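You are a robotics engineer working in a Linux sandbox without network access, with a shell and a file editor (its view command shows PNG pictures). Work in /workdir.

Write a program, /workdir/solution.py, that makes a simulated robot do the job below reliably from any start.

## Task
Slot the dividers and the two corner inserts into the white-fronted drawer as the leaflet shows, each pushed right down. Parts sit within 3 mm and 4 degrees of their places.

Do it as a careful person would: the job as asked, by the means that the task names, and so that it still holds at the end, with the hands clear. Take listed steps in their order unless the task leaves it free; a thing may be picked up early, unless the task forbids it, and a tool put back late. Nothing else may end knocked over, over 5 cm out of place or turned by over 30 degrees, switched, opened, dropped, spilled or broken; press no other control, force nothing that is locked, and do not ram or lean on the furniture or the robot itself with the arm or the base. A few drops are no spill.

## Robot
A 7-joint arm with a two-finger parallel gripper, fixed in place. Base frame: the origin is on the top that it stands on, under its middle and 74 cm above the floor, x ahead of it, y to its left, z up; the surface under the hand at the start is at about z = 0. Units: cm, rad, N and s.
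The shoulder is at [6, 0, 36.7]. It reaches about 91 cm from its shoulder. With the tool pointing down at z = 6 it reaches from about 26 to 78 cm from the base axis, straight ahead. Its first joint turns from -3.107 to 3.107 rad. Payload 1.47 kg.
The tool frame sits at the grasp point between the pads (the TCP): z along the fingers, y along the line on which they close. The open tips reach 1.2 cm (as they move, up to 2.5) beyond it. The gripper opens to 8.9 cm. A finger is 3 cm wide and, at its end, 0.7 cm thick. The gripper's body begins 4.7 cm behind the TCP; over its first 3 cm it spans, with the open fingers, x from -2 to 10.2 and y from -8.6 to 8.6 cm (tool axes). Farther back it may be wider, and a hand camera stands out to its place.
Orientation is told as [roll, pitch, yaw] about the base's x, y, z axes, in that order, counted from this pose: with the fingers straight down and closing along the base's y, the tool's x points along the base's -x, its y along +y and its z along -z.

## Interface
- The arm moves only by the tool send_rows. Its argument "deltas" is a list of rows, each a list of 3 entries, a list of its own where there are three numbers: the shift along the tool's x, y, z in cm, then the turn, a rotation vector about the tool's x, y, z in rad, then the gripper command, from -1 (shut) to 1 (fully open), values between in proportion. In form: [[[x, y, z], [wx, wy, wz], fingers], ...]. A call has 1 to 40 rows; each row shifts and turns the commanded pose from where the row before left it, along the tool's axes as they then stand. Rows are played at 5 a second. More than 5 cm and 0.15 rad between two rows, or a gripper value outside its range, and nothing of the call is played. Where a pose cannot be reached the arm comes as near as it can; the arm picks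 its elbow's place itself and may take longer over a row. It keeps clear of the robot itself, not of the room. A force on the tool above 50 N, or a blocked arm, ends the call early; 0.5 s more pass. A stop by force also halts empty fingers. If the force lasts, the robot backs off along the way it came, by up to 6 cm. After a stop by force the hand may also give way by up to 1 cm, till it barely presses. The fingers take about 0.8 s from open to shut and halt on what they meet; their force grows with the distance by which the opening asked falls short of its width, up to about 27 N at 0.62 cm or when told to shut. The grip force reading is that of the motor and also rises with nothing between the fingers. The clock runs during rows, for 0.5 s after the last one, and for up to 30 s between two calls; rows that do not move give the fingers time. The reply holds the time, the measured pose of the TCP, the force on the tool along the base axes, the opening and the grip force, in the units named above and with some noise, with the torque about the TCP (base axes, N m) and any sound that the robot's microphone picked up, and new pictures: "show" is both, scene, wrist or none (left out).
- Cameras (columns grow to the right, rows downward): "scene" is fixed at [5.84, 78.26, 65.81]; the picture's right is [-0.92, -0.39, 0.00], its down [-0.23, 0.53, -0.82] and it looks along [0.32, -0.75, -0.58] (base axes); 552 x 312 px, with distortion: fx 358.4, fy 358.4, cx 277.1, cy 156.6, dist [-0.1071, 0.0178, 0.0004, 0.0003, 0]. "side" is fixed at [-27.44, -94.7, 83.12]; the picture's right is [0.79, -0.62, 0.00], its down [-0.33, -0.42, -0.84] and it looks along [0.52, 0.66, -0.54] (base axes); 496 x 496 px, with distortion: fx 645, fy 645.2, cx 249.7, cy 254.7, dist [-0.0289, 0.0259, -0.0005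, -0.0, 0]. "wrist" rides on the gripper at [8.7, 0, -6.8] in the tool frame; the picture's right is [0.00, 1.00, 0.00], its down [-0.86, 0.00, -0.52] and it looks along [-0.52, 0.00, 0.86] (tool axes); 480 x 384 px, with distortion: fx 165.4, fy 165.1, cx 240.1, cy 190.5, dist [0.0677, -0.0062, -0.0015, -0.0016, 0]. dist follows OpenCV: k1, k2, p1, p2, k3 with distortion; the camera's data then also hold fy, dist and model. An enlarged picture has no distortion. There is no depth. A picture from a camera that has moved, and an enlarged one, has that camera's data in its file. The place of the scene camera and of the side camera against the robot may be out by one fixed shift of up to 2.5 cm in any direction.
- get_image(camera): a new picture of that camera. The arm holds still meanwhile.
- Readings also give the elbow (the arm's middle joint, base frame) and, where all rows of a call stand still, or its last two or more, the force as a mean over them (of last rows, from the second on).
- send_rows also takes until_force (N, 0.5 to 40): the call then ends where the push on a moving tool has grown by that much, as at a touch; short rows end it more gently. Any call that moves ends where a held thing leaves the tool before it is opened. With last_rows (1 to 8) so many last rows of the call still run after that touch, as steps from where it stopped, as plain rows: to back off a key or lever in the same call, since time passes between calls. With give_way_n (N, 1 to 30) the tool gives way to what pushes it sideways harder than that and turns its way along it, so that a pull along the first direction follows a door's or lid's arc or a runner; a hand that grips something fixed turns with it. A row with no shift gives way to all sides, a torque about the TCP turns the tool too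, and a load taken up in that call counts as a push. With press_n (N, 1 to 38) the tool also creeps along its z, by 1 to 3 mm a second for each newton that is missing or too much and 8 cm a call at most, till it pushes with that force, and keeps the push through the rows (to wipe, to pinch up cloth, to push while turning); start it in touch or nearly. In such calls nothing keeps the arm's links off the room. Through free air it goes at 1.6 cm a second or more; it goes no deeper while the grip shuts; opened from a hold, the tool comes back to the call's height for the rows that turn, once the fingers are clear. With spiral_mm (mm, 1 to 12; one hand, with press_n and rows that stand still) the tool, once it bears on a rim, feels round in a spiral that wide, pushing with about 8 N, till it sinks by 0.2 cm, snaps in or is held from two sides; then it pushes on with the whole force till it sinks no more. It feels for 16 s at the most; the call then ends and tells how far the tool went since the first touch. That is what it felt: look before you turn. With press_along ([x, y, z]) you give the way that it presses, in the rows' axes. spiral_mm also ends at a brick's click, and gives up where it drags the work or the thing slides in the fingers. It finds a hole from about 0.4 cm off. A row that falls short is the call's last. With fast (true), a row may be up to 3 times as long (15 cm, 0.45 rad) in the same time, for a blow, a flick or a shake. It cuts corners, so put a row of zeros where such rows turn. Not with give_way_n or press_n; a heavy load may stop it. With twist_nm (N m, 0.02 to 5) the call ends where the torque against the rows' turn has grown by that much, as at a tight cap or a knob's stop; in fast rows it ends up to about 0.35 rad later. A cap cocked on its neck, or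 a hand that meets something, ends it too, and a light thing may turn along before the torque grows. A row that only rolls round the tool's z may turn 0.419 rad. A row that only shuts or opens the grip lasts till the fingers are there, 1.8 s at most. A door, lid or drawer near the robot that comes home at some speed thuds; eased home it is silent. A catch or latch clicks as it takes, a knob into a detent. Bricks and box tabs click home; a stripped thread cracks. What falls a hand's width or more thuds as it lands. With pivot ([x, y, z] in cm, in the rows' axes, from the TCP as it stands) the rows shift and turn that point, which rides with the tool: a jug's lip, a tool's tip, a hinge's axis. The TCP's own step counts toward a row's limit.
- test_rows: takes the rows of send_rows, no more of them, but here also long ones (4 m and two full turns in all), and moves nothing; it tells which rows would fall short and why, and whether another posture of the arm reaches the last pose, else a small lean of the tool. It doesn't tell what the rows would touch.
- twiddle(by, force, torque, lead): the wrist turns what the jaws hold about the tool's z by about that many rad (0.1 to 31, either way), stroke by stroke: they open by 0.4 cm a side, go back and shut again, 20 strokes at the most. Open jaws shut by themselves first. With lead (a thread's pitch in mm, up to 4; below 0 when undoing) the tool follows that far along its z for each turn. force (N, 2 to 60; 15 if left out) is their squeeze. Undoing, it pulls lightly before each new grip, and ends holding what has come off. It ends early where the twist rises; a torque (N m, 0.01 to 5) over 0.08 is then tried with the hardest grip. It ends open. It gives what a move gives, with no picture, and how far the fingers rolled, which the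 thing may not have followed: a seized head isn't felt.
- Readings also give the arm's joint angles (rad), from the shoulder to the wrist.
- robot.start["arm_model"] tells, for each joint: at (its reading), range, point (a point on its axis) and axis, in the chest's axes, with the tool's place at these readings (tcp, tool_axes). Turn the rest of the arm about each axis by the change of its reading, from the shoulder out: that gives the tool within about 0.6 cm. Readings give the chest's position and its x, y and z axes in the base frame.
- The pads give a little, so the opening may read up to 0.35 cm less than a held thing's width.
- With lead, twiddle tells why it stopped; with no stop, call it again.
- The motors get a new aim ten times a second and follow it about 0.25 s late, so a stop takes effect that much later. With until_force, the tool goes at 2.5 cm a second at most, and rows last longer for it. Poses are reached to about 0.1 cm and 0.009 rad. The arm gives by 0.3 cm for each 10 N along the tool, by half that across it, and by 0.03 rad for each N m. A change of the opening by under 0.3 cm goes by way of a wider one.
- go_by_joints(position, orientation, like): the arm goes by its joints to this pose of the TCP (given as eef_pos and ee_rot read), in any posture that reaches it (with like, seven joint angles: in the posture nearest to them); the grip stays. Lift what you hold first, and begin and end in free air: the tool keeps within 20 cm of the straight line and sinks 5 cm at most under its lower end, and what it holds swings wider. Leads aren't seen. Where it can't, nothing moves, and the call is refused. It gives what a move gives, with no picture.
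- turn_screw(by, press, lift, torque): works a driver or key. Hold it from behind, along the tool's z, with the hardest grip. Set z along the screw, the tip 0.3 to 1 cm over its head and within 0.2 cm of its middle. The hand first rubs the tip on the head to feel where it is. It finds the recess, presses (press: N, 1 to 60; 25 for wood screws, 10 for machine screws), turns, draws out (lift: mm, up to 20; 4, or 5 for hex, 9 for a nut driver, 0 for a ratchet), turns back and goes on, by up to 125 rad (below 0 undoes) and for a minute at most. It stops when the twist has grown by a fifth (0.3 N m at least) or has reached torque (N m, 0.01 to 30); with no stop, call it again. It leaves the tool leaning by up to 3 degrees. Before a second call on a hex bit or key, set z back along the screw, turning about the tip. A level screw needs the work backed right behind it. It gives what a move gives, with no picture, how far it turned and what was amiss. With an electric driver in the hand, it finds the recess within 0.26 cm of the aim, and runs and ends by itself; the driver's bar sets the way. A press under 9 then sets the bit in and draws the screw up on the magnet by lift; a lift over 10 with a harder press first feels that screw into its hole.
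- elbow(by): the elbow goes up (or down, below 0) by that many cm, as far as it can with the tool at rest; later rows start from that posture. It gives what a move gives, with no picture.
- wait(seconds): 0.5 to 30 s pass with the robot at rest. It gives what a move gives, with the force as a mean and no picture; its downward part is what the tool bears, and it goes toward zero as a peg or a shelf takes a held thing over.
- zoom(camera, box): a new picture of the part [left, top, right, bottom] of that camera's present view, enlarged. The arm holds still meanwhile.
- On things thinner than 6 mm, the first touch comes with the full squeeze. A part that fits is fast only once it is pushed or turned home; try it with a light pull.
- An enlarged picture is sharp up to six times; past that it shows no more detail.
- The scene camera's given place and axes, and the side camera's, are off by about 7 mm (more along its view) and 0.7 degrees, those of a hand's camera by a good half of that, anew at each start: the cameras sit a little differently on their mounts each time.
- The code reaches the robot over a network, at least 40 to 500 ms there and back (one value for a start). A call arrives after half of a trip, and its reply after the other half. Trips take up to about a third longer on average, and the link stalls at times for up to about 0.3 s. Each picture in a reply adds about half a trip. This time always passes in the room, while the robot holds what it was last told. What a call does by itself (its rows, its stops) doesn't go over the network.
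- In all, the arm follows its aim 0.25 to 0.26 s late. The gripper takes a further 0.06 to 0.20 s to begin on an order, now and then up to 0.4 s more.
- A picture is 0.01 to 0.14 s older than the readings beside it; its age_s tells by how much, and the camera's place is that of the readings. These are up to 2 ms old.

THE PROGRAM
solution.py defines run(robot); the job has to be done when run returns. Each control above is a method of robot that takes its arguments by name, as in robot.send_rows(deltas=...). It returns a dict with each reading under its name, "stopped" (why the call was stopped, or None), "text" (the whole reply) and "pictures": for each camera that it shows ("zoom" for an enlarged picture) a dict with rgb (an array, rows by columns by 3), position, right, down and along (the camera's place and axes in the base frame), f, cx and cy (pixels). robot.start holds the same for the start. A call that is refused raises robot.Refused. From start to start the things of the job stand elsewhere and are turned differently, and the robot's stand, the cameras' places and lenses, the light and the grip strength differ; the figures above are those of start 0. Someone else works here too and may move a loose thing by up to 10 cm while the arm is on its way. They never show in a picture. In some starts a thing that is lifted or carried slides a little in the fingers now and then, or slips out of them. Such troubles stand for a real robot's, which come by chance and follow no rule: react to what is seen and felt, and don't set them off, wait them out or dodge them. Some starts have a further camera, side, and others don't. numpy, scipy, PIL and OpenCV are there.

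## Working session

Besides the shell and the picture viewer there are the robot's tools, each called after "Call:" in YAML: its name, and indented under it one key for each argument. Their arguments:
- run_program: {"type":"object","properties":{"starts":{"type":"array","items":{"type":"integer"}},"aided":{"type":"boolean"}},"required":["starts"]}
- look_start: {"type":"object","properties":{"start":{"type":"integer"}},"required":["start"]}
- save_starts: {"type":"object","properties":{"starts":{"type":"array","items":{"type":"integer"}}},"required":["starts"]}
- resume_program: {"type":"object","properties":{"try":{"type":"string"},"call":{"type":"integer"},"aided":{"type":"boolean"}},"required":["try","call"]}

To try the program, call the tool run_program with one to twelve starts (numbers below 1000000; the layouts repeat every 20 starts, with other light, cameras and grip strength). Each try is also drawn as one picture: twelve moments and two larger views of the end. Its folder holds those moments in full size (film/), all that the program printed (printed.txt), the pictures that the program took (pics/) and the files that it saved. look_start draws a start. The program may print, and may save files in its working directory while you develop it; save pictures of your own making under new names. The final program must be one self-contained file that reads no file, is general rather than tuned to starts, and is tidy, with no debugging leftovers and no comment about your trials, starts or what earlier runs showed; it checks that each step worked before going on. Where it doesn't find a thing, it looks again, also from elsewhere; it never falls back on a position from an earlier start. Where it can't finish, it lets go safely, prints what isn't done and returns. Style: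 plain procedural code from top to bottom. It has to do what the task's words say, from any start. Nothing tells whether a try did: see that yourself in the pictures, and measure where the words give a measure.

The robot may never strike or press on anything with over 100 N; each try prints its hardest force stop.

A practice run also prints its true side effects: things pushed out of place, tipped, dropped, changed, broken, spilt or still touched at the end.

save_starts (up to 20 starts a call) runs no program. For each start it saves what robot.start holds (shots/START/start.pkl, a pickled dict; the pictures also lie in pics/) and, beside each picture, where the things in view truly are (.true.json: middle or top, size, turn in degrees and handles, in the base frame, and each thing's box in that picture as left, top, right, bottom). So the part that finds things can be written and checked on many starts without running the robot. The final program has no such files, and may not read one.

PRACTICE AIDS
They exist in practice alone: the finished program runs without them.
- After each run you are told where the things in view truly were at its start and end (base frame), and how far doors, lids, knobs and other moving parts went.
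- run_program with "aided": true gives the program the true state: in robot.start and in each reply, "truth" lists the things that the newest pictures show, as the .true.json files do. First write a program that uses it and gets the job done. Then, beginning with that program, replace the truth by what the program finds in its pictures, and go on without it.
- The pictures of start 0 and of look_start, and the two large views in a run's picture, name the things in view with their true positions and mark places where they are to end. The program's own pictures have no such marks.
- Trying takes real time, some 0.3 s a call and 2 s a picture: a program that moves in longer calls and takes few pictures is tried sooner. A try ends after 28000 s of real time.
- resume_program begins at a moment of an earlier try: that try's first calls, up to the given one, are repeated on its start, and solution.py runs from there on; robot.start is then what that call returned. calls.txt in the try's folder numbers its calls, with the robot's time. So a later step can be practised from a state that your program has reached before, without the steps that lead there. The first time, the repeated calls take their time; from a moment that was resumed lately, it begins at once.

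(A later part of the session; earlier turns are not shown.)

```bash
cd /workdir && sed -n 1,420p solution.py
```

```text
"""Fit the dividers and the corner inserts into the white-fronted drawer.

All things are found with the hand camera, by fitting models of the kit to its
pictures. Lengths are in cm. A pose is a 4 x 4 matrix. The drawer's frame has
its origin under the middle of the inside, on the board that it stands on, with
x away from the white front and z up.
"""
from functools import lru_cache
from itertools import islice

import cv2
import numpy as np
from scipy.ndimage import gaussian_filter1d, map_coordinates
from scipy.optimize import least_squares
from scipy.spatial.transform import Rotation

PI = np.pi
X, Y, Z = np.eye(3)

# The widest opening of the fingers, and heights at which the empty hand and a carried part clear all on the board.
OPEN, ALOFT, CARRY_HEIGHT = 8.9, 16.0, 10.8

# The drawer, and about how high the top of its board is.
BOARD_TOP = 0.9
INNER_X, INNER_Y, WALL, RIM, FLOOR = 12.0, 15.0, 1.3, 7.0, 0.8
FRONT_X, FRONT_Y, FRONT_TOP = -15.0, 17.5, 8.2
PITCH_X, PITCH_Y, GROOVE, GROOVE_DEPTH = 6.0, 7.5, 0.68, 0.6

# The parts. A divider's x runs along it, away from the end that goes into the wall.
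THICK, HEIGHT = 0.6, 5.5
CUP = np.array([6.8, 5.4, 6.2])
DIVIDERS = {  # length, places of the notches, edge that they open to, colour
    "lengthwise": (24.9, (-6.0, 0.0, 6.0), 1, "orange"),
    "long": (30.9, (-7.5, 0.0, 7.5), -1, "walnut"),
    "medium": (16.8, (-0.45, 7.05), -1, "walnut"),
    "short": (9.3, (3.3,), -1, "walnut"),
}

# Where along each part the fingers have room once it is in the drawer, the best place first.
HANDLES = {"lengthwise": (0.0, -4.0, 4.0), "long": (2.3, -2.3, 5.1), "medium": (1.9, -2.8, 4.7),
           "short": (-0.5, -2.0, 1.0), "teal": (0.0,), "white": (0.0,)}

# Brightness, warmth and redness, as sums of the logarithms of red, green and blue.
TONES = np.array([[1 / 3, 1 / 3, 1 / 3], [1, 0, -1], [1, -2, 1]])

# Tones against those of the board, in shade and in light: means, spreads, and how the warmth fades with brightness.
COLOURS = [
    ("orange", (0.00, 0.32, -0.028), (0.24, 0.075, 0.033), 0.1),
    ("orange", (0.41, 0.20, -0.059), (0.14, 0.055, 0.024), 0.3),
    ("walnut", (-0.47, 0.03, 0.070), (0.20, 0.065, 0.022), 0.0),
    ("walnut", (-0.03, -0.01, 0.059), (0.16, 0.050, 0.016), 0.1),
    ("white", (0.38, -0.31, 0.000), (0.35, 0.065, 0.020), 0.1),
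    ("teal", (-0.33, -0.79, -0.355), (0.33, 0.160, 0.120), 0.15),
    ("board", (-0.30, 0.00, 0.008), (0.20, 0.055, 0.016), 0.0),
    ("board", (0.10, 0.00, 0.000), (0.22, 0.035, 0.014), 0.0),
    ("maple", (0.10, 0.165, -0.105), (0.22, 0.050, 0.028), 0.0),
    ("maple", (0.48, -0.02, -0.088), (0.24, 0.055, 0.025), 0.24),
    ("other", (-0.20, -0.07, -0.040), (1.00, 0.300, 0.150), 0.0),
]

# The leaflet's steps in their order: part, x and y of its middle, turn of its x.
LEAFLET = [
    ("lengthwise", 0.0, -7.5, 0.0),
    ("lengthwise", 0.0, 0.0, 0.0),
    ("lengthwise", 0.0, 7.5, 0.0),
    ("long", 6.0, 0.0, PI / 2),
    ("medium", 0.0, 7.05, -PI / 2),
    ("medium", -6.0, -7.05, PI / 2),
    ("short", -6.0, 10.8, -PI / 2),
    ("short", 0.0, -10.8, PI / 2),
    ("teal", 9.15, -11.4, PI / 2),
    ("white", 9.15, 11.4, -PI / 2),
]


# ---------------------------------------------------------------- poses

def pose(place=(0, 0, 0), turn=(0, 0, 0)):
    """Pose from a place and a rotation vector. Stacks of them give a stack."""
    place, turn = np.broadcast_arrays(np.asarray(place, float), np.asarray(turn, float))
    T = np.zeros(place.shape[:-1] + (4, 4))
    T[..., :3, :3] = Rotation.from_rotvec(turn.copy()).as_matrix()
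    T[..., :3, 3] = place
    T[..., 3, 3] = 1
    return T


def frame(place, axes):
    """Pose from a place and three axes that may be rounded."""
    u, _, vt = np.linalg.svd(np.array(axes, float).T)
    T = pose(place)
    T[:3, :3] = u @ vt
    return T


def inv(T):
    return np.linalg.inv(T)


def carry(T, points):
    """Points given in the frame T, as seen from the frame that T is given in."""
    return np.asarray(points, float) @ np.swapaxes(T[..., :3, :3], -1, -2) + (
        T[:3, 3] if T.ndim == 2 else T[:, None, :3, 3])


def turn_of(T):
    return Rotation.from_matrix(T[:3, :3]).as_rotvec()


def unit(v):
    return v / (np.linalg.norm(v, axis=-1, keepdims=True) + 1e-12)


def raised(T, height):
    return pose(height * Z) @ T


def turned(T, turn):
    """The pose T turned where it is, by a rotation vector in the base frame."""
    return pose(T[:3, 3], turn) @ pose(-T[:3, 3]) @ T


def tilt_of(T):
    """The angle between a frame's z and the vertical."""
    return np.arccos(np.clip(T[..., 2, 2], -1, 1))


def slant_of(tool):
    """The angle between the fingers and straight down."""
    return PI - tilt_of(tool)


def yaw_of(T):
    return np.arctan2(T[1, 0], T[0, 0])


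def hand_pose(place, yaw=0.0, pitch=0.0, roll=0.0):
    """Fingers down, camera toward yaw. At a pitch of 0.54 the camera looks straight down."""
    yaw, pitch, roll = (np.multiply.outer(angle, axis) for angle, axis in ((yaw, Z), (pitch, Y), (roll, X)))
    return pose(place, yaw) @ pose(turn=PI * X) @ pose(turn=pitch) @ pose(turn=roll)


def backed(tool, distance):
    """The tool's pose drawn back along its fingers."""
    return tool @ pose(-distance * Z)


# ---------------------------------------------------------------- shapes

def edge(start, end, face=0 * Z, flank=0 * Z, bright=0 * Z):
    """An edge with, where they are known, the normals of its two faces and the way to its brighter side."""
    return np.array([start, end, face, flank, bright], float)


def sample_edges(edges, step=0.6):
    samples = []
    for a, b, *ways in edges:
        n = max(2, int(np.linalg.norm(b - a) / step))
        samples += [(a + (b - a) * (k + 0.5) / n, unit(b - a), *ways) for k in range(n)]
    return dict(zip(("points", "along", "face", "flank", "bright"), np.array(samples).transpose(1, 0, 2)))


def box(corner, other):
    return np.minimum(corner, other), np.maximum(corner, other)


def fill_boxes(boxes, step):
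    """Points spread evenly through boxes."""
    points = []
    for lo, hi in np.array(boxes, float):
        counts = np.maximum(np.rint((hi - lo) / step), 1).astype(int)
        points += [lo + (hi - lo) * (np.array(cell) + 0.5) / counts for cell in np.ndindex(*counts)]
    return np.array(points)


def cover_boxes(boxes, step):
    """Points spread over the faces of boxes."""
    points = []
    for lo, hi in boxes:
        lines = [np.linspace(a, b, 2 + int((b - a) / step)) for a, b in zip(lo, hi)]
        grid = np.stack(np.meshgrid(*lines), -1).reshape(-1, 3)
        points.append(grid[((grid == lo) | (grid == hi)).any(1)])
    return np.vstack(points)


def drawer_shape():
    a, b = INNER_X, INNER_Y
    edges = [edge([x, -16.5, FRONT_TOP], [x, 16.5, FRONT_TOP]) for x in (FRONT_X, -a - WALL)]
    edges.append(edge([a + WALL, -b, RIM], [a + WALL, b, RIM]))
    boxes = [box([FRONT_X, -FRONT_Y, 0], [-a - WALL, FRONT_Y, FRONT_TOP]), box([-a, -b, 0], [a, b, FLOOR])]
    for s in (-1, 1):
        edges.append(edge([-a, s * (b + WALL), RIM], [a, s * (b + WALL), RIM], bright=-s * Y))
        for out, run, half, span, pitch in ((s * X, Y, a, b, PITCH_Y), (s * Y, X, b, a, PITCH_X)):
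            stops = [-span - WALL, -pitch, 0, pitch, span + WALL]
            outer = (half + WALL) * out + RIM * Z
            boxes.append(box((half + GROOVE_DEPTH) * out + stops[0] * run, outer + stops[-1] * run))
            for u0, u1 in zip(stops, stops[1:]):
                boxes.append(box(half * out + (u0 + GROOVE / 2) * run, outer + (u1 - GROOVE / 2) * run))
                edges.append(edge(half * out + (max(u0, -span) + 0.8) * run + RIM * Z,
                                  half * out + (min(u1, span) - 0.8) * run + RIM * Z))
            for u in stops[1:-1]:
                for e in (-1, 1):
                    foot = half * out + (u + e * GROOVE / 2) * run
                    edges.append(edge(foot + 1.6 * Z, foot + 6.0 * Z, bright=e * run))
    return dict(sample_edges(edges), boxes=np.array(boxes), colour="maple", cup=False)


def divider_shape(length, notches, side, colour):
    a, t, h, c, n = length / 2, THICK / 2, HEIGHT / 2, 0.3, GROOVE / 2
    outline = [(a - c, h), (a, h - c), (a, c - h), (a - c, -h), (c - a, -h), (-a, c - h), (-a, h - c), (c - a, h)]
    for u in notches:
        outline += [(u - n - 0.18, h), (u - n, h - 0.4), (u - n, 0), (u + n, 0), (u + n, h - 0.4), (u + n + 0.18, h)]
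    edges = []
    for (u0, v0), (u1, v1) in zip(outline, outline[1:] + outline[:1]):
        edges.append(edge([u0, -t, side * v0], [u0, t, side * v0]))
        if np.hypot(u1 - u0, v1 - v0) > 0.75 or v0 == v1 == 0:
            out = np.array([v0 - v1, 0, side * (u1 - u0)])
            edges += [edge([u0, y, side * v0], [u1, y, side * v1], y * Y, out) for y in (-t, t)]
    stops = [-a - n, *notches, a + n]
    boxes = [box([-a, -t, 0], [a, t, -side * h])]
    boxes += [box([u0 + n, -t, 0], [u1 - n, t, side * h]) for u0, u1 in zip(stops, stops[1:])]
    return dict(sample_edges(edges, 0.5), boxes=np.array(boxes), body=fill_boxes(boxes, 1.6),
                half=np.array([a, t, h]), colour=colour, cup=False)


def cup_shape(colour):
    """An insert: a cup with round corners that is narrower at its foot."""
    a, b, h = CUP / 2
    wall, taper = 0.25, 0.27
    edges, boxes = [], [box([0.4 - a, 0.4 - b, -h], [a - 0.4, b - 0.4, wall - h])]
    for out, run, half, span in ((X, Y, a, b), (-X, Y, a, b), (Y, X, b, a), (-Y, X, b, a)):
        for inset, z, flank, bright in ((0, h, out, 0 * Z), (wall, h, -out, out), (taper, -h, out, 0 * Z)):
            middle, reach = (half - inset) * out + z * Z, (span - inset - 0.55) * run
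            edges.append(edge(middle - reach, middle + reach, z * Z, flank, bright))
        beside = np.cross(Z, out)
        corner = (half - 0.13) * out + (span - 0.13) * beside
        edges.append(edge(corner + h * Z, corner - taper * (out + beside) - h * Z, out, beside))
        for inset, z in ((0.1, h), (0.3, -h)):
            reach = (span - inset - 0.3) * run
            boxes.append(box((half - inset) * out - reach, (half - inset - 0.15) * out + reach + z * Z))
    return dict(sample_edges(edges, 0.4), boxes=np.array(boxes), body=fill_boxes(boxes, 2.2),
                half=CUP / 2, colour=colour, cup=True)


SHAPES = {name: divider_shape(*sizes) for name, sizes in DIVIDERS.items()}
SHAPES.update(drawer=drawer_shape(), teal=cup_shape("teal"), white=cup_shape("white"))


def tip_reach(opening):
    """How far the fingertips stand beyond the TCP."""
    return np.sqrt(5.5 ** 2 - (opening / 2 - 0.9) ** 2) - 3.0


def hand_boxes(opening):
    """The wrist, the gripper, its camera, its knuckles and its fingers as boxes in the tool's frame."""
    y, z = opening / 2, tip_reach(opening)
    swing = 0.45 + np.arcsin((y - 0.9) / 5.5)
    out = 3.6 + 5.6 * np.sin(swing)
    boxes = [([-4.2, -5.8, -30.0], [4.2, 5.8, -9.0]), ([-2.2, -5.4, -9.0], [2.2, 5.4, -4.7]),
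             ([6.9, -1.6, -10.5], [11.8, 1.6, -6.2]), ([-1.1, -out, -9.0], [1.1, out, 5.6 * np.cos(swing) - 8.6])]
    for lo, hi in (([-1.55, y, z - 4.0], [1.55, y + 0.72, z]), ([-0.95, y, z - 4.0], [0.95, y + 1.3, z - 1.1]),
                   ([-1.6, y, z - 5.0], [1.6, y + 1.8, z - 3.9]), ([-1.6, y, z - 8.0], [1.6, y + 4.1, z - 5.0])):
        boxes += [(lo, hi), ([lo[0], -hi[1], lo[2]], [hi[0], -lo[1], hi[2]])]
    return np.array(boxes, float)


@lru_cache
def hand_points(opening):
    boxes = hand_boxes(opening)
    return np.vstack([cover_boxes(boxes[:1], 2.0), cover_boxes(boxes[1:4], 1.0), cover_boxes(boxes[4:], 0.75)])


def clearance(points, bodies, far=1.0):
    """About how far each point is from the bodies (pose, boxes), up to far. It is below 0 inside them."""
    flat = points.reshape(-1, 3)
    gap, (x, y, z) = np.full(len(flat), far), flat.T.copy()
    for T, boxes in bodies:
        lo, hi = boxes[:, 0].min(0), boxes[:, 1].max(0)
        middle, reach = carry(T, (lo + hi) / 2), np.abs(T[:3, :3]) @ ((hi - lo) / 2 + far)
        beside = (abs(x - middle[0]) < reach[0]) & (abs(y - middle[1]) < reach[1])
        near = np.flatnonzero(beside & (z < middle[2] + reach[2]))
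        if len(near):
            local = carry(inv(T), flat[near]).T.copy()
            gaps = [np.maximum(lo[:, None] - local, local - hi[:, None]).max(0) for lo, hi in boxes]
            gap[near] = np.minimum(gap[near], np.min(gaps, 0))
    return gap.reshape(points.shape[:-1])


def ray_entry(eye, rays, T, boxes, shrink=0.0):
    """At what multiple of each ray it first enters one of the boxes of a body at T (inf if never)."""
    start = carry(inv(T), eye)
    rays = rays @ T[:3, :3]
    rays = np.where(np.abs(rays) < 1e-9, 1e-9, rays)

    def span(lo, hi, some):
        t0, t1 = (lo + shrink - start) / some, (hi - shrink - start) / some
        return np.minimum(t0, t1).max(1), np.maximum(t0, t1).min(1)

    near, far = span(boxes[:, 0].min(0), boxes[:, 1].max(0), rays)
    index = np.flatnonzero((near < far) & (far > 0))
    first = np.full(len(rays), np.inf)
    for lo, hi in boxes:
        near, far = span(lo, hi, rays[index])
        first[index] = np.where((near < far) & (near > 0), np.minimum(first[index], near), first[index])
    return first


# ---------------------------------------------------------------- pictures

def tool_of(reply):
    turn = Rotation.from_euler("xyz", reply["ee_rot"]).as_rotvec()
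    return pose(reply["eef_pos"], turn) @ pose(turn=PI * Y)


def make_view(picture, reply, mount):
    """A hand camera picture with its geometry. mount corrects the camera's given pose."""
    given = frame(picture["position"], [picture["right"], picture["down"], picture["along"]])
    image = np.asarray(picture["rgb"], np.float32)
    return dict(image=image[:len(image) // 2 * 2, :len(image[0]) // 2 * 2], given=given, camera=given @ mount,
                tool=tool_of(reply), opening=reply["opening"],
                f=np.array([picture["f"], picture.get("fy", picture["f"])]),
                centre=np.array([picture["cx"], picture["cy"]]), dist=picture.get("dist", np.zeros(5)))


def project(view, points, camera=None):
    """Pixels and depths of points in the base frame."""
    camera = view["camera"] if camera is None else camera
    q = (points - camera[:3, 3]) @ camera[:3, :3]
    depth = np.maximum(q[..., 2], 1e-3)
    x, y = q[..., 0] / depth, q[..., 1] / depth
    k1, k2, p1, p2, _ = view["dist"]
    r2 = np.minimum(x * x + y * y, 5)
    gain = 1 + k1 * r2 + k2 * r2 * r2
    flat = np.stack([x * gain + 2 * p1 * x * y + p2 * (r2 + 2 * x * x),
                     y * gain + p1 * (r2 + 2 * y * y) + 2 * p2 * x * y], -1)
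    return flat * view["f"] + view["centre"], depth


def in_sight(view, points, bodies):
    """Which points are hidden neither by the bodies (pose, boxes) nor by the hand."""
    eye = view["camera"][:3, 3]
    seen = ray_entry(eye, points - eye, view["tool"], hand_boxes(view["opening"]), -0.1) > 1
    for T, boxes in bodies:
        seen &= ray_entry(eye, points - eye, T, boxes, 0.04) > 1
    return seen


def shows(view, shape, T, stride=1):
    """Which of a shape's edge points face this camera. A cup's round edges show only as outlines."""
    rays = (view["camera"][:3, 3] - T[..., :3, 3])[..., None, :] @ T[..., :3, :3] - shape["points"][::stride]
    face, flank = ((rays * shape[key][::stride]).sum(-1) >= 0 for key in ("face", "flank"))
    return face != flank if shape["cup"] else face | flank


def find_edges(view, shape, T, bodies, reach):
    """Look for the shape's edges up to reach pixels from where the pose T puts them.

    Gives the numbers of the edge points in sight, the pixels found for them, the
    edges' normals in the picture and their strengths (0 where there is none).
    """
    points = carry(T, shape["points"])
    pixels, depth = project(view, points)
    along = project(view, points + 0.01 * shape["along"] @ T[:3, :3].T)[0] - pixels
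    height, width = view["image"].shape[:2]
    usable = (depth > 1) & np.all((pixels > reach + 3) & (pixels < np.array([width, height]) - reach - 4), 1)
    usable &= np.linalg.norm(along, axis=1) * depth / view["f"][0] > 0.003
    index = np.flatnonzero(usable & shows(view, shape, T))
    index = index[in_sight(view, points[index], bodies + [(T, shape["boxes"])])]
    pixels, along = pixels[index], unit(along[index])
    normal = along[:, ::-1] * [-1, 1]
    toward = project(view, points[index] + 0.01 * shape["bright"][index] @ T[:3, :3].T)[0] - pixels
    sign = np.sign((toward * normal).sum(1))[:, None]
    steps = np.arange(-reach - 1, reach + 1.01, 0.25)
    spots = (pixels[:, None, None] + steps[:, None] * normal[:, None, None]
             + np.array([-1, 0, 1])[:, None, None] * along[:, None, None])
    profile = np.stack([map_coordinates(view["image"][..., c], [spots[..., 1], spots[..., 0]], order=1).mean(1)
                        for c in range(3)], -1)
    slope = 4 * gaussian_filter1d(profile, 2.5, axis=1, order=1)[:, 3:-3]
    slope /= 20 + profile.mean((1, 2), keepdims=True)
    steps = steps[3:-3]
    size = np.sqrt((slope ** 2).mean(2))
    size = np.where(sign * slope.sum(2) < 0, 0, size)
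    peak = (size[:, 1:-1] >= size[:, :-2]) & (size[:, 1:-1] > size[:, 2:])
    k = 1 + np.argmax(peak * size[:, 1:-1] / (1 + (steps[1:-1] / reach) ** 2), 1)
    a, b, c = (size[np.arange(len(k)), k + d] for d in (-1, 0, 1))
    offset = steps[k] + 0.125 * (a - c) / np.minimum(a - 2 * b + c, -1e-9)
    return index, pixels + offset[:, None] * normal, normal, b * peak.any(1)


def fit_pose(views, shape, T, slack, bodies, reaches, mount_slack=None):
    """Move a shape from the pose T till its edges lie on those in the views.

    slack tells how far it may shift and turn along its own axes. With
    mount_slack the camera's mount is fitted too. Gives the pose and the share
    of the edges in sight that were matched.
    """
    slack = np.concatenate([slack, np.zeros(6) if mount_slack is None else mount_slack])
    free = slack > 0
    start, cameras, x, share = T, [view["camera"] for view in views], np.zeros(12), 0.0

    def unpack(values):
        x[free] = values
        return start @ pose(x[:3], x[3:6]), pose(x[6:9], x[9:])

    def misses(values):
        body, mount = unpack(values)
        points = carry(body, shape["points"])
        return np.concatenate([((project(view, points[index], camera @ mount)[0] - pixels) * normal).sum(1) * weight
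                               for view, camera, (index, pixels, normal, weight) in zip(views, cameras, found)]
                              + [0.3 * values / slack[free]])

    for reach in reaches:
        found = [find_edges(view, shape, T, bodies, reach) for view in views]
        found = [(index, pixels, normal, np.clip(size / 0.04 - 0.25, 0, 1)) for index, pixels, normal, size in found]
        result = least_squares(misses, x[free], loss="cauchy", f_scale=0.2 * reach, x_scale=slack[free], max_nfev=25)
        T, mount = unpack(result.x)
        for view, camera in zip(views, cameras):
            view["camera"] = camera @ mount
        weights = np.concatenate([weight for _, _, _, weight in found])
        share = np.sum((np.abs(result.fun[:len(weights)]) < 0.7 * weights) & (weights > 0.2)) / (len(weights) + 10)
```

```bash
cd /workdir && sed -n 420,860p solution.py
```

```text
        share = np.sum((np.abs(result.fun[:len(weights)]) < 0.7 * weights) & (weights > 0.2)) / (len(weights) + 10)
    return T, share


def depth_map(view, T, boxes, shrink=0.0):
    """The depth of a body at every second pixel of a view (inf where it isn't seen)."""
    height, width = view["image"].shape[:2]
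    if "rays" not in view:
        pixels = np.stack(np.meshgrid(np.arange(0.5, width, 2), np.arange(0.5, height, 2)), -1).reshape(-1, 1, 2)
        flat = cv2.undistortPoints((pixels - view["centre"]) / view["f"], np.eye(3), np.array(view["dist"], float))
        view["rays"] = np.insert(flat[:, 0], 2, 1, axis=1)
    camera = view["camera"]
    return ray_entry(camera[:3, 3], view["rays"] @ camera[:3, :3].T, T, boxes, shrink).reshape(height // 2, width // 2)


# ---------------------------------------------------------------- searching

def edge_maps(view):
    """How much of an edge there is near each pixel, for eight directions of its normal."""
    if "edges" not in view:
        image = cv2.GaussianBlur(view["image"], (0, 0), 0.7)
        image = image / 8, 20 + image.mean(2, keepdims=True)
        gx, gy = (cv2.Sobel(image[0], cv2.CV_32F, 1 - k, k) / image[1] for k in (0, 1))
        size = np.array([np.sqrt(((np.cos(a) * gx + np.sin(a) * gy) ** 2).mean(2)) for a in np.arange(8) * PI / 8],
                        np.float32)
        size = np.maximum(size - 1.3 * np.roll(size, 4, 0), 0)
        view["edges"] = np.array([cv2.GaussianBlur(s * s / (s * s + 0.02 ** 2), (0, 0), 1.0) for s in size])
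    return view["edges"]


def pixel_index(view, pixels, depth):
    """Rows and columns of the pixels, and whether they are in the picture."""
    height, width = view["image"].shape[:2]
    columns, rows = np.rint(np.clip(pixels[..., 0], -1, width)), np.rint(np.clip(pixels[..., 1], -1, height))
    inside = (columns >= 0) & (columns < width) & (rows >= 0) & (rows < height) & (depth > 1)
    return (rows * inside).astype(int), (columns * inside).astype(int), inside


def edge_evidence(view, points, ahead):
    """Edge strength at points, for edges that run toward the points ahead."""
    pixels, depth = project(view, points)
    along = project(view, ahead)[0] - pixels
    direction = np.rint(np.arctan2(along[..., 0], -along[..., 1]) * 8 / PI).astype(int) % 8
    rows, columns, inside = pixel_index(view, pixels, depth)
    return edge_maps(view)[direction, rows, columns] * inside


def best_apart(poses, values, count):
    """The numbers of the best poses, leaving out those that are much like a better one."""
    order = np.argsort(-values)[:20 * count]
    cells = np.rint(np.concatenate([poses[order, :3, 3] / 1.5, 3 * poses[order, :3, 0], 2 * poses[order, :3, 1]], 1))
    return order[np.sort(np.unique(cells, axis=0, return_index=True)[1])[:count]]


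def climb(score, poses, slack, counts, rng):
    """Improve poses by random steps that shrink, keeping fewer of them each round. The best comes first."""
    values = score(poses)
    for n, count in enumerate(counts):
        best = best_apart(poses, values, count)
        poses, values = poses[best], values[best]
        copies = max(4, 600 // len(poses))
        steps = rng.normal(size=(len(poses) * copies, 6)) * slack * 0.8 ** n
        steps *= rng.random(steps.shape) < 0.6
        tries = np.repeat(poses, copies, 0) @ pose(steps[:, :3], steps[:, 3:])
        results = score(tries).reshape(-1, copies)
        better = results.max(1) > values
        winners = np.arange(len(poses)) * copies + results.argmax(1)
        poses[better], values[better] = tries[winners[better]], results.max(1)[better]
    return poses[np.argsort(-values)]


def search_drawer(view, rng):
    """The best pose for the drawer in one picture from above, and the share of its edges found."""
    shape = SHAPES["drawer"]
    points = shape["points"][::7]
    ahead = points + 0.1 * shape["along"][::7]

    def score(poses):
        return np.concatenate([edge_evidence(view, carry(some, points), carry(some, ahead)).mean(1)
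                               for some in np.array_split(poses, 1 + len(poses) // 4000)])

    x, y = view["tool"][:2, 3]
    x, y, yaw = (grid.ravel() for grid in np.meshgrid(x + np.arange(-12, 12, 0.7), y + np.arange(-30, 30, 0.7),
                                                      np.arange(-0.6, 0.61, 0.05)))
    poses = pose(np.stack([x, y, np.full_like(x, BOARD_TOP)], 1), np.outer(yaw, Z))
    best = climb(score, poses, [0.4, 0.4, 0.4, 0, 0, 0.02], [300, 200, 100, 50, 20, 10], rng)[0]
    return fit_pose([view], shape, best, [1, 1, 1, 0.02, 0.02, 0.05], [], [4, 3, 2])


def tones_of(view):
    """The tones at every second pixel of a view. Also notes the depth of the hand there."""
    view["hand"] = depth_map(view, view["tool"], hand_boxes(view["opening"]), -0.15)
    image = cv2.resize(view["image"], None, fx=0.5, fy=0.5, interpolation=cv2.INTER_AREA)
    return cv2.medianBlur((np.log(image + 16) @ TONES.T).astype(np.float32), 3)


def board_tones(views, drawer):
    """The tones that the board has in this light."""
    board, samples = np.array([box([-17, -43, -1], [15, 43, 0])]), []
    for view in views:
        tones, hidden = tones_of(view), depth_map(view, drawer, SHAPES["drawer"]["boxes"], -0.3)
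        samples.append(tones[depth_map(view, drawer, board) < np.minimum(view["hand"], hidden)])
    return np.median(np.vstack(samples), 0)


def colour_odds(view, light):
    """For each colour, how much every second pixel speaks for it (up to 1) or against it (down to -1.5)."""
    if "odds" not in view:
        tones, likely = tones_of(view) - light, {}
        for name, mean, spread, fade in COLOURS:
            miss = tones - mean
            miss[..., 1] += fade * miss[..., 0]
            likely[name] = likely.get(name, 0) + (1 + ((miss / spread) ** 2).sum(2) / 6) ** -4.5 / np.prod(spread)
        total = sum(likely.values())
        view["odds"] = {name: np.clip(0.5 * np.log(p / (total - p + 1e-9) + 1e-9) + 0.3, -1.5, 1)
                        for name, p in likely.items()}
    return view["odds"]


def backdrop(job, view, part):
    """What a view tells about a part, beyond the other things that are known.

    Gives the evidence for its colour, how far an edge may count as the part's, and the depth of those things.
    The room around the board has the colours of wood too, so there they count for little.
    """
    colour = part["shape"]["colour"]
    odds = colour_odds(view, job["light"])[colour].copy()
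    trust = np.clip(1 + 0.45 * cv2.dilate(odds, np.ones((3, 3))), 0, 1)
    if not part["shape"]["cup"]:
        around = np.isinf(depth_map(view, job["board"], np.array([box([-23, -47, 0], [19, 46, 5])])))
        odds[around] = np.minimum(odds[around], 0.2)
    depth = view["hand"]
    cache = view.setdefault("depths", {})
    for T, shape in known(job, part):
        key = T.tobytes()
        if key not in cache:
            cache[key] = depth_map(view, T, shape["boxes"], -0.1)
        if shape["colour"] == colour:
            odds[np.isfinite(cache[key])] = np.minimum(odds[np.isfinite(cache[key])], 0)
        depth = np.minimum(depth, cache[key])
    return odds, trust, depth


def colour_evidence(view, odds, known_depth, points):
    """Colour evidence at points (0 where they are hidden), and whether they are in sight."""
    pixels, depth = project(view, points)
    rows, columns, inside = pixel_index(view, pixels, depth)
    seen = inside & (depth < known_depth[rows // 2, columns // 2] + 0.4)
    return odds[rows // 2, columns // 2] * seen, seen


def part_score(views, backdrops, shape, poses, stride):
    """How well the colours and edges in the views bear out each of the poses of a part (about 1 at best)."""
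    points = shape["points"][::stride]
    body, ahead = carry(poses, shape["body"]), carry(poses, points + 0.1 * shape["along"][::stride])
    points = carry(poses, points)
    colours = edges = 0
    for view, (odds, trust, depth) in zip(views, backdrops):
        colours += np.array(colour_evidence(view, odds, depth, body))
        weight, seen = colour_evidence(view, trust, depth, points)
        seen &= shows(view, shape, poses, stride)
        edges += np.array([(weight * edge_evidence(view, points, ahead) - 0.25) * seen, seen])
    return 0.6 * (colours[0] / (colours[1] + 1)).mean(1) + 2 * (edges[0] / (edges[1] + 1)).mean(1)


def unrest(gaps):
    """How unlikely poses are, by the gaps between their points and all else: they float, or they cut into things."""
    return 0.15 * np.maximum(gaps.min(1) - 0.7, 0) + 2 * (gaps < -0.2).mean(1)


def search_part(job, views, part, upright):
    """The few poses of a part that the views bear out best, with the known things set aside."""
    rng, shape = job["rng"], part["shape"]
    backdrops = [backdrop(job, view, part) for view in views]
    corner, cell = job["board"][:3, 3] - [22, 47, BOARD_TOP + 0.7], 0.7
    grid = corner + cell * (np.stack(np.indices((66, 133, 24)), -1) + 0.5)
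    votes, sights = sum(np.array(colour_evidence(view, odds, depth, grid))
                        for view, (odds, _, depth) in zip(views, backdrops))
    gaps = clearance(grid, solids(known(job, part)) + racks(job) + [ground(job)], 3.0)
    votes = np.where(gaps < -0.3, -1, votes / (sights + 1))

    def sample(field, poses, points, order):
        cells = (carry(poses, points) - corner) / cell - 0.5
        return map_coordinates(field, np.moveaxis(cells, -1, 0), order=order, mode="nearest")

    def rough_score(poses):
        afloat = np.maximum(sample(gaps, poses, shape["body"], 0).min(1) - 1.3, 0)
        return 0.6 * sample(votes, poses, shape["body"], 0).mean(1) - 0.15 * afloat

    def score(poses):
        return part_score(views, backdrops, shape, poses, 5) - unrest(sample(gaps, poses, shape["points"][::3], 1))

    count = 40000 if upright else 120000
    weights = np.maximum(votes.ravel(), 0.001) ** 2
    spots = grid.reshape(-1, 3)[rng.choice(votes.size, count, p=weights / weights.sum())]
    poses = pose(spots, np.outer(rng.uniform(-PI, PI, count), Z))
    if upright:
        poses[:, 2, 3] = job["board"][2, 3] + shape["half"][2]
    else:
        quarters = np.array([0 * X, X, -X, 2 * X, Y, -Y])[rng.integers(6, size=count)] * PI / 2
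        leans = rng.normal(size=(count, 3)) * [0.6, 0.3, 0] * rng.random((count, 1))
        poses = poses @ pose(turn=leans) @ pose(turn=quarters)
    poses = poses[best_apart(poses, np.concatenate([rough_score(some) for some in np.split(poses, 10)]), 1500)]

    turn = 0.7 / shape["half"][0]
    slack = [0.7, 0.4, 0, 0, 0, turn] if upright else [0.7, 0.6, 0.6, 0.2, turn, turn]
    counts = [200, 100, 50, 25, 12, 6] if upright else [500, 300, 200, 150, 100, 50, 25, 12, 6]
    return climb(score, poses, slack, counts, rng)


# ---------------------------------------------------------------- the arm's posture

def arm_model(start):
    """The arm's geometry, with joint ranges that keep it off its stops, off itself and high over the table."""
    model = start["arm_model"]
    low, high = np.array(model["range"]).T + [[0.3], [-0.3]]
    low[1:5], high[1:5] = (-1.2, -2.2, 0.5, -2.2), (1.2, 2.2, 2.85, 2.2)
    return dict(axis=unit(np.array(model["axis"])), point=np.array(model["point"]), at=np.array(model["at"]),
                tool=frame(model["tcp"], model["tool_axes"]), low=low, high=high,
                chest=frame(start["chest position"], start["chest axes"]))


def arm_state(arm, angles):
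    """The tool's poses and Jacobians (in m and rad) for a stack of joint angles."""
    T, joints = np.tile(arm["chest"], (len(angles), 1, 1)), []
    for axis, point, turns in zip(arm["axis"], arm["point"], (angles - arm["at"]).T):
        joints.append((T[:, :3, :3] @ axis, carry(T, [point])[:, 0]))
        T = T @ pose(point, np.outer(turns, axis)) @ pose(-point)
    T = T @ arm["tool"]
    return T, np.stack([np.hstack([np.cross(axis, T[:, :3, 3] - point) / 100, axis]) for axis, point in joints], -1)


def track(arm, angles, goal, rounds=3):
    """The joint angles that the arm comes to on its way to a goal, and by how much they miss it."""
    for _ in range(rounds):
        T, J = arm_state(arm, angles)
        turn = Rotation.from_matrix(goal[:3, :3] @ np.swapaxes(T[:, :3, :3], 1, 2)).as_rotvec()
        miss = np.hstack([(goal[:3, 3] - T[:, :3, 3]) / 100, turn])
        across = np.swapaxes(J, 1, 2)
        step = (across @ np.linalg.solve(J @ across + 1e-4 * np.eye(6), miss[..., None]))[..., 0]
        angles = angles + step / np.maximum(np.abs(step).max(1, keepdims=True) / 0.3, 1)
    return angles, np.linalg.norm(miss, axis=1)


def cramp(arm, tools):
    """By how much the wrist is too near the shoulder with the tool at these poses."""
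    offset = backed(tools, 22)[..., :2, 3] - arm["point"][1, :2]
    return np.maximum(25 - np.linalg.norm(offset, axis=-1), 0)


def strain(arm, angles):
    """How far postures pass the joints' ranges, lean the upper arm far left, or roll it with the elbow folded tight."""
    beyond = np.maximum(arm["low"] - angles, angles - arm["high"]).max(-1)
    lean = np.sin(angles[..., 1]) * (np.sin(angles[..., 0]) - 0.3 * np.cos(angles[..., 0]))
    roll = np.maximum(angles[..., 3] - 2.85, 0) * np.abs(angles[..., 2])
    return np.maximum(np.maximum(beyond, 1.5 * (lean - 0.42)), 0) + 1.5 * roll


def postures(arm, goal, rng, count):
    """Joint angles that put the tool at the goal, with the elbow leaning more or less to either side."""
    bearing = np.arctan2(goal[1, 3], goal[0, 3] - arm["point"][0, 0])
    arm_roll, wrist_roll = rng.uniform(-2.1, 2.1, (2, count))
    seeds = [bearing, 0, 0, 2.6, 0, 0.4, 0] + rng.normal(size=(count, 7)) * [0.3, 0.3, 0, 0.2, 0, 0.6, 0]
    seeds[:, 0] -= arm_roll
    seeds[:, 1], seeds[:, 2], seeds[:, 4] = -0.3 * arm_roll * wrist_roll, arm_roll, wrist_roll
    seeds[:, 6] = (bearing - yaw_of(goal) - 0.7 * wrist_roll + PI) % (2 * PI) - PI
    angles, miss = track(arm, seeds, goal, 14)
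    return angles[(miss < 0.002) & (strain(arm, angles) < 0.15)]


def effort(arm, angles, path):
    """How hard a path is from each of the postures: joints that race, come near their stops or fall short."""
    worst = np.zeros((3, len(angles)))
    for goal in path:
        before = angles
        angles, miss = track(arm, angles, goal)
        worst = np.maximum(worst, [np.abs(angles - before).max(1), 2 * strain(arm, angles), 30 * miss])
    return worst.sum(0)


def free_height(job):
    """The height at which the empty hand clears all parts. One that has gone astray may stick up a good way."""
    astray = 15 if "drawer" in job else 0
    tops = [astray if part["pose"] is None else carry(part["pose"], part["shape"]["points"])[:, 2].max()
            for part in job["parts"]]
    return max(ALOFT, max(tops) + 5.5)


def at_least(height, T):
    return raised(T, max(height - T[2, 3], 0))


def hazard(job, starts, ends):
    """The cost of straight ways of the joints: their length, the hand's straying from free air, refused postures."""
    angles = np.linspace(*np.broadcast_arrays(starts, ends), 12)
    corners = [[0, -5.2, 2], [0, 5.2, 2], [0, -8.6, -5], [0, 8.6, -5], [11.8, 0, -6.2], [11.8, 0, -10.5]]
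    x, y, z = carry(arm_state(job["arm"], angles.reshape(-1, 7))[0], corners).T
    stray = np.max([free_height(job) - 3.5 - z, x - 47 - 0.45 * np.minimum(z, 25), 17 - x, z - 55,
                    np.minimum(np.abs(y - job["board"][1, 3]) - 49, 20 - z)], 0)
    stray = np.maximum(stray, 0).max(0).reshape(angles.shape[:-1]).mean(0)
    shunned = sum(np.exp(-((angles[1:] - posture) ** 2).sum(-1) / 0.1).max(0) for posture in job["shunned"])
    return 0.5 * stray + shunned + 0.015 * np.abs(ends - starts).max(-1)


def plan_route(job, goal, plans):
    """Plan a way of the joints to free air at or above the goal, to arrive in a posture that suits one of the plans.

    A plan is a list of goals to go through from there. Gives the postures on
    the way, that plan and its cost.
    """
    arm, rng, now = job["arm"], job["rng"], np.array(job["reply"]["joint angles"])
    goal = at_least(free_height(job), goal)
    lasts = postures(arm, goal, rng, 150)
    if not len(lasts):
        return [], plans[0], np.inf
    efforts = np.array([effort(arm, lasts, path_through(goal, plan, 2.0)) for plan in plans])
    best = np.argsort(efforts.min(0) + 0.01 * np.abs(lasts - now).max(1))[:25]
    lasts, efforts = lasts[best], efforts[:, best]
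    y = (job["aim"][1, 3] + goal[1, 3]) / 2
    hubs = np.vstack([now] + [postures(arm, hand_pose([38, y, z], yaw), rng, 12)
                              for z in (free_height(job) + 8, 34) for yaw in (-1.2, 0, 1.2)])
    costs = hazard(job, now, hubs)[:, None] + hazard(job, hubs[:, None], lasts) + efforts.min(0)
    hub, last = np.unravel_index(costs.argmin(), costs.shape)
    route = [posture for a, b in ((now, hubs[hub]), (hubs[hub], lasts[last]))
             for posture in np.linspace(a, b, 1 + int(np.ceil(np.abs(b - a).max() / 1.0)))[1:]]
    return route, plans[efforts[:, last].argmin()], costs.min()


# ---------------------------------------------------------------- moving

def go_by_joints(job, goal, like):
    """Go to the goal in about that posture. Tells whether the arm got there."""
    orientation = Rotation.from_matrix((goal @ pose(turn=PI * Y))[:3, :3]).as_euler("xyz")
    try:
        job["reply"] = job["robot"].go_by_joints(position=goal[:3, 3].tolist(), orientation=orientation.tolist(),
                                                 like=np.asarray(like, float).tolist())
    except job["robot"].Refused:
        return False
    job["aim"] = tool_of(job["reply"]) if job["reply"]["stopped"] else goal
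    return not job["reply"]["stopped"]


def between(start, goal, share):
    return pose(share * (goal - start)[:3, 3]) @ start @ pose(turn=share * turn_of(inv(start) @ goal))


def path_through(start, goals, step):
    """Poses in straight lines from start through the goals, a row apart."""
    path = [start]
    for goal in goals:
        start = path[-1]
        gap = inv(start) @ goal
        n = int(np.ceil(max(np.linalg.norm(gap[:3, 3]) / step, np.linalg.norm(turn_of(gap)) / 0.12, 0.5)))
        path += [between(start, goal, k / n) for k in range(1, n + 1)]
    return path


def ways(start, goal):
    """Lists of goals that lead from start to the goal. Where the hand has far to turn, it may turn either way."""
    if abs(turn_of(goal @ inv(start))[2]) < 1.7:
        return [[goal]]
    middle = between(start, goal, 0.5)
    return [[middle, goal], [turned(middle, PI * Z), goal]]


def move(job, goals, step=3.5, rest=2, **options):
    """Move the tool through the goals. Tells whether it got to the last without a stop.

    job["aim"] follows the robot's commanded pose, from which the next rows count.
    """
    path = path_through(job["aim"], goals, step)
    path += path[-1:] * rest
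    for first in range(0, len(path) - 1, 40):
        piece = path[first:first + 41]
        steps = [inv(a) @ b for a, b in zip(piece, piece[1:])]
        rows = [[step[:3, 3].tolist(), turn_of(step).tolist(), job["grip"]] for step in steps]
        reply = job["reply"] = job["robot"].send_rows(deltas=rows, **options)
        tool = tool_of(reply)
        if "row's line" in (reply["stopped"] or ""):
            passed = np.array(path_through(piece[0], piece[1:], 0.05))
            job["aim"] = passed[np.argmin(np.linalg.norm(passed[:, :3, 3] - tool[:3, 3], axis=1))]
            return False
        if reply["stopped"] or "press_n" in options or any(key.startswith("out of reach") for key in reply):
            job["aim"] = tool
            return False
        job["aim"] = piece[-1]
    return True


def set_grip(job, opening):
    """Open the fingers to a width, or with 0 shut them. Gives the width that they come to."""
    job["grip"] = grip_for(opening)
    move(job, [job["aim"]], rest=3)
    return job["reply"]["opening"]


def grip_for(opening):
    return float(np.clip(opening / 4.43 - 1, -1, 1))


def feel(job, goal, force, step=0.4):
    """Move to the goal, but stop at a touch. Tells whether the way was free."""
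    return move(job, [goal], step, rest=1, until_force=force)


def creep(job, goal, force):
    """Come slowly to the goal through free air, and take out what the readings show to be amiss."""
    for _ in range(3):
        if not feel(job, goal, force, 0.3):
            return False
        miss = inv(goal) @ tool_of(job["reply"])
        shift, turn = miss[:3, 3] * 0.4, turn_of(miss) * (np.abs(turn_of(miss)) > 0.0055)
        job["aim"] = goal @ pose(shift, turn)
        if np.linalg.norm(miss[:2, 3]) < 0.12 and not turn.any():
            break
    return True


def unfold(job):
    """Where the arm is folded tight, lift the elbow, so that the forearm stays off the shoulder."""
    if job["reply"]["joint angles"][3] > 2.9:
        job["reply"] = job["robot"].elbow(by=10)


def height_over(job, T):
    """How far the tool is above the pose T."""
    return job["reply"]["eef_pos"][2] - T[2, 3]


def rise(job):
    if job["aim"][2, 3] < free_height(job) - 0.1:
        move(job, [at_least(free_height(job), job["aim"])], rest=0)


def travel(job, goal, opening, plans=([],)):
    """Take the empty hand to a goal aloft, in a posture that suits one of the plans for later. Gives that plan."""
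    rise(job)
    for _ in range(5):
        route, plan, _ = plan_route(job, goal, plans)
        for posture in route:
            if not go_by_joints(job, arm_state(job["arm"], posture[None])[0][0], posture):
```

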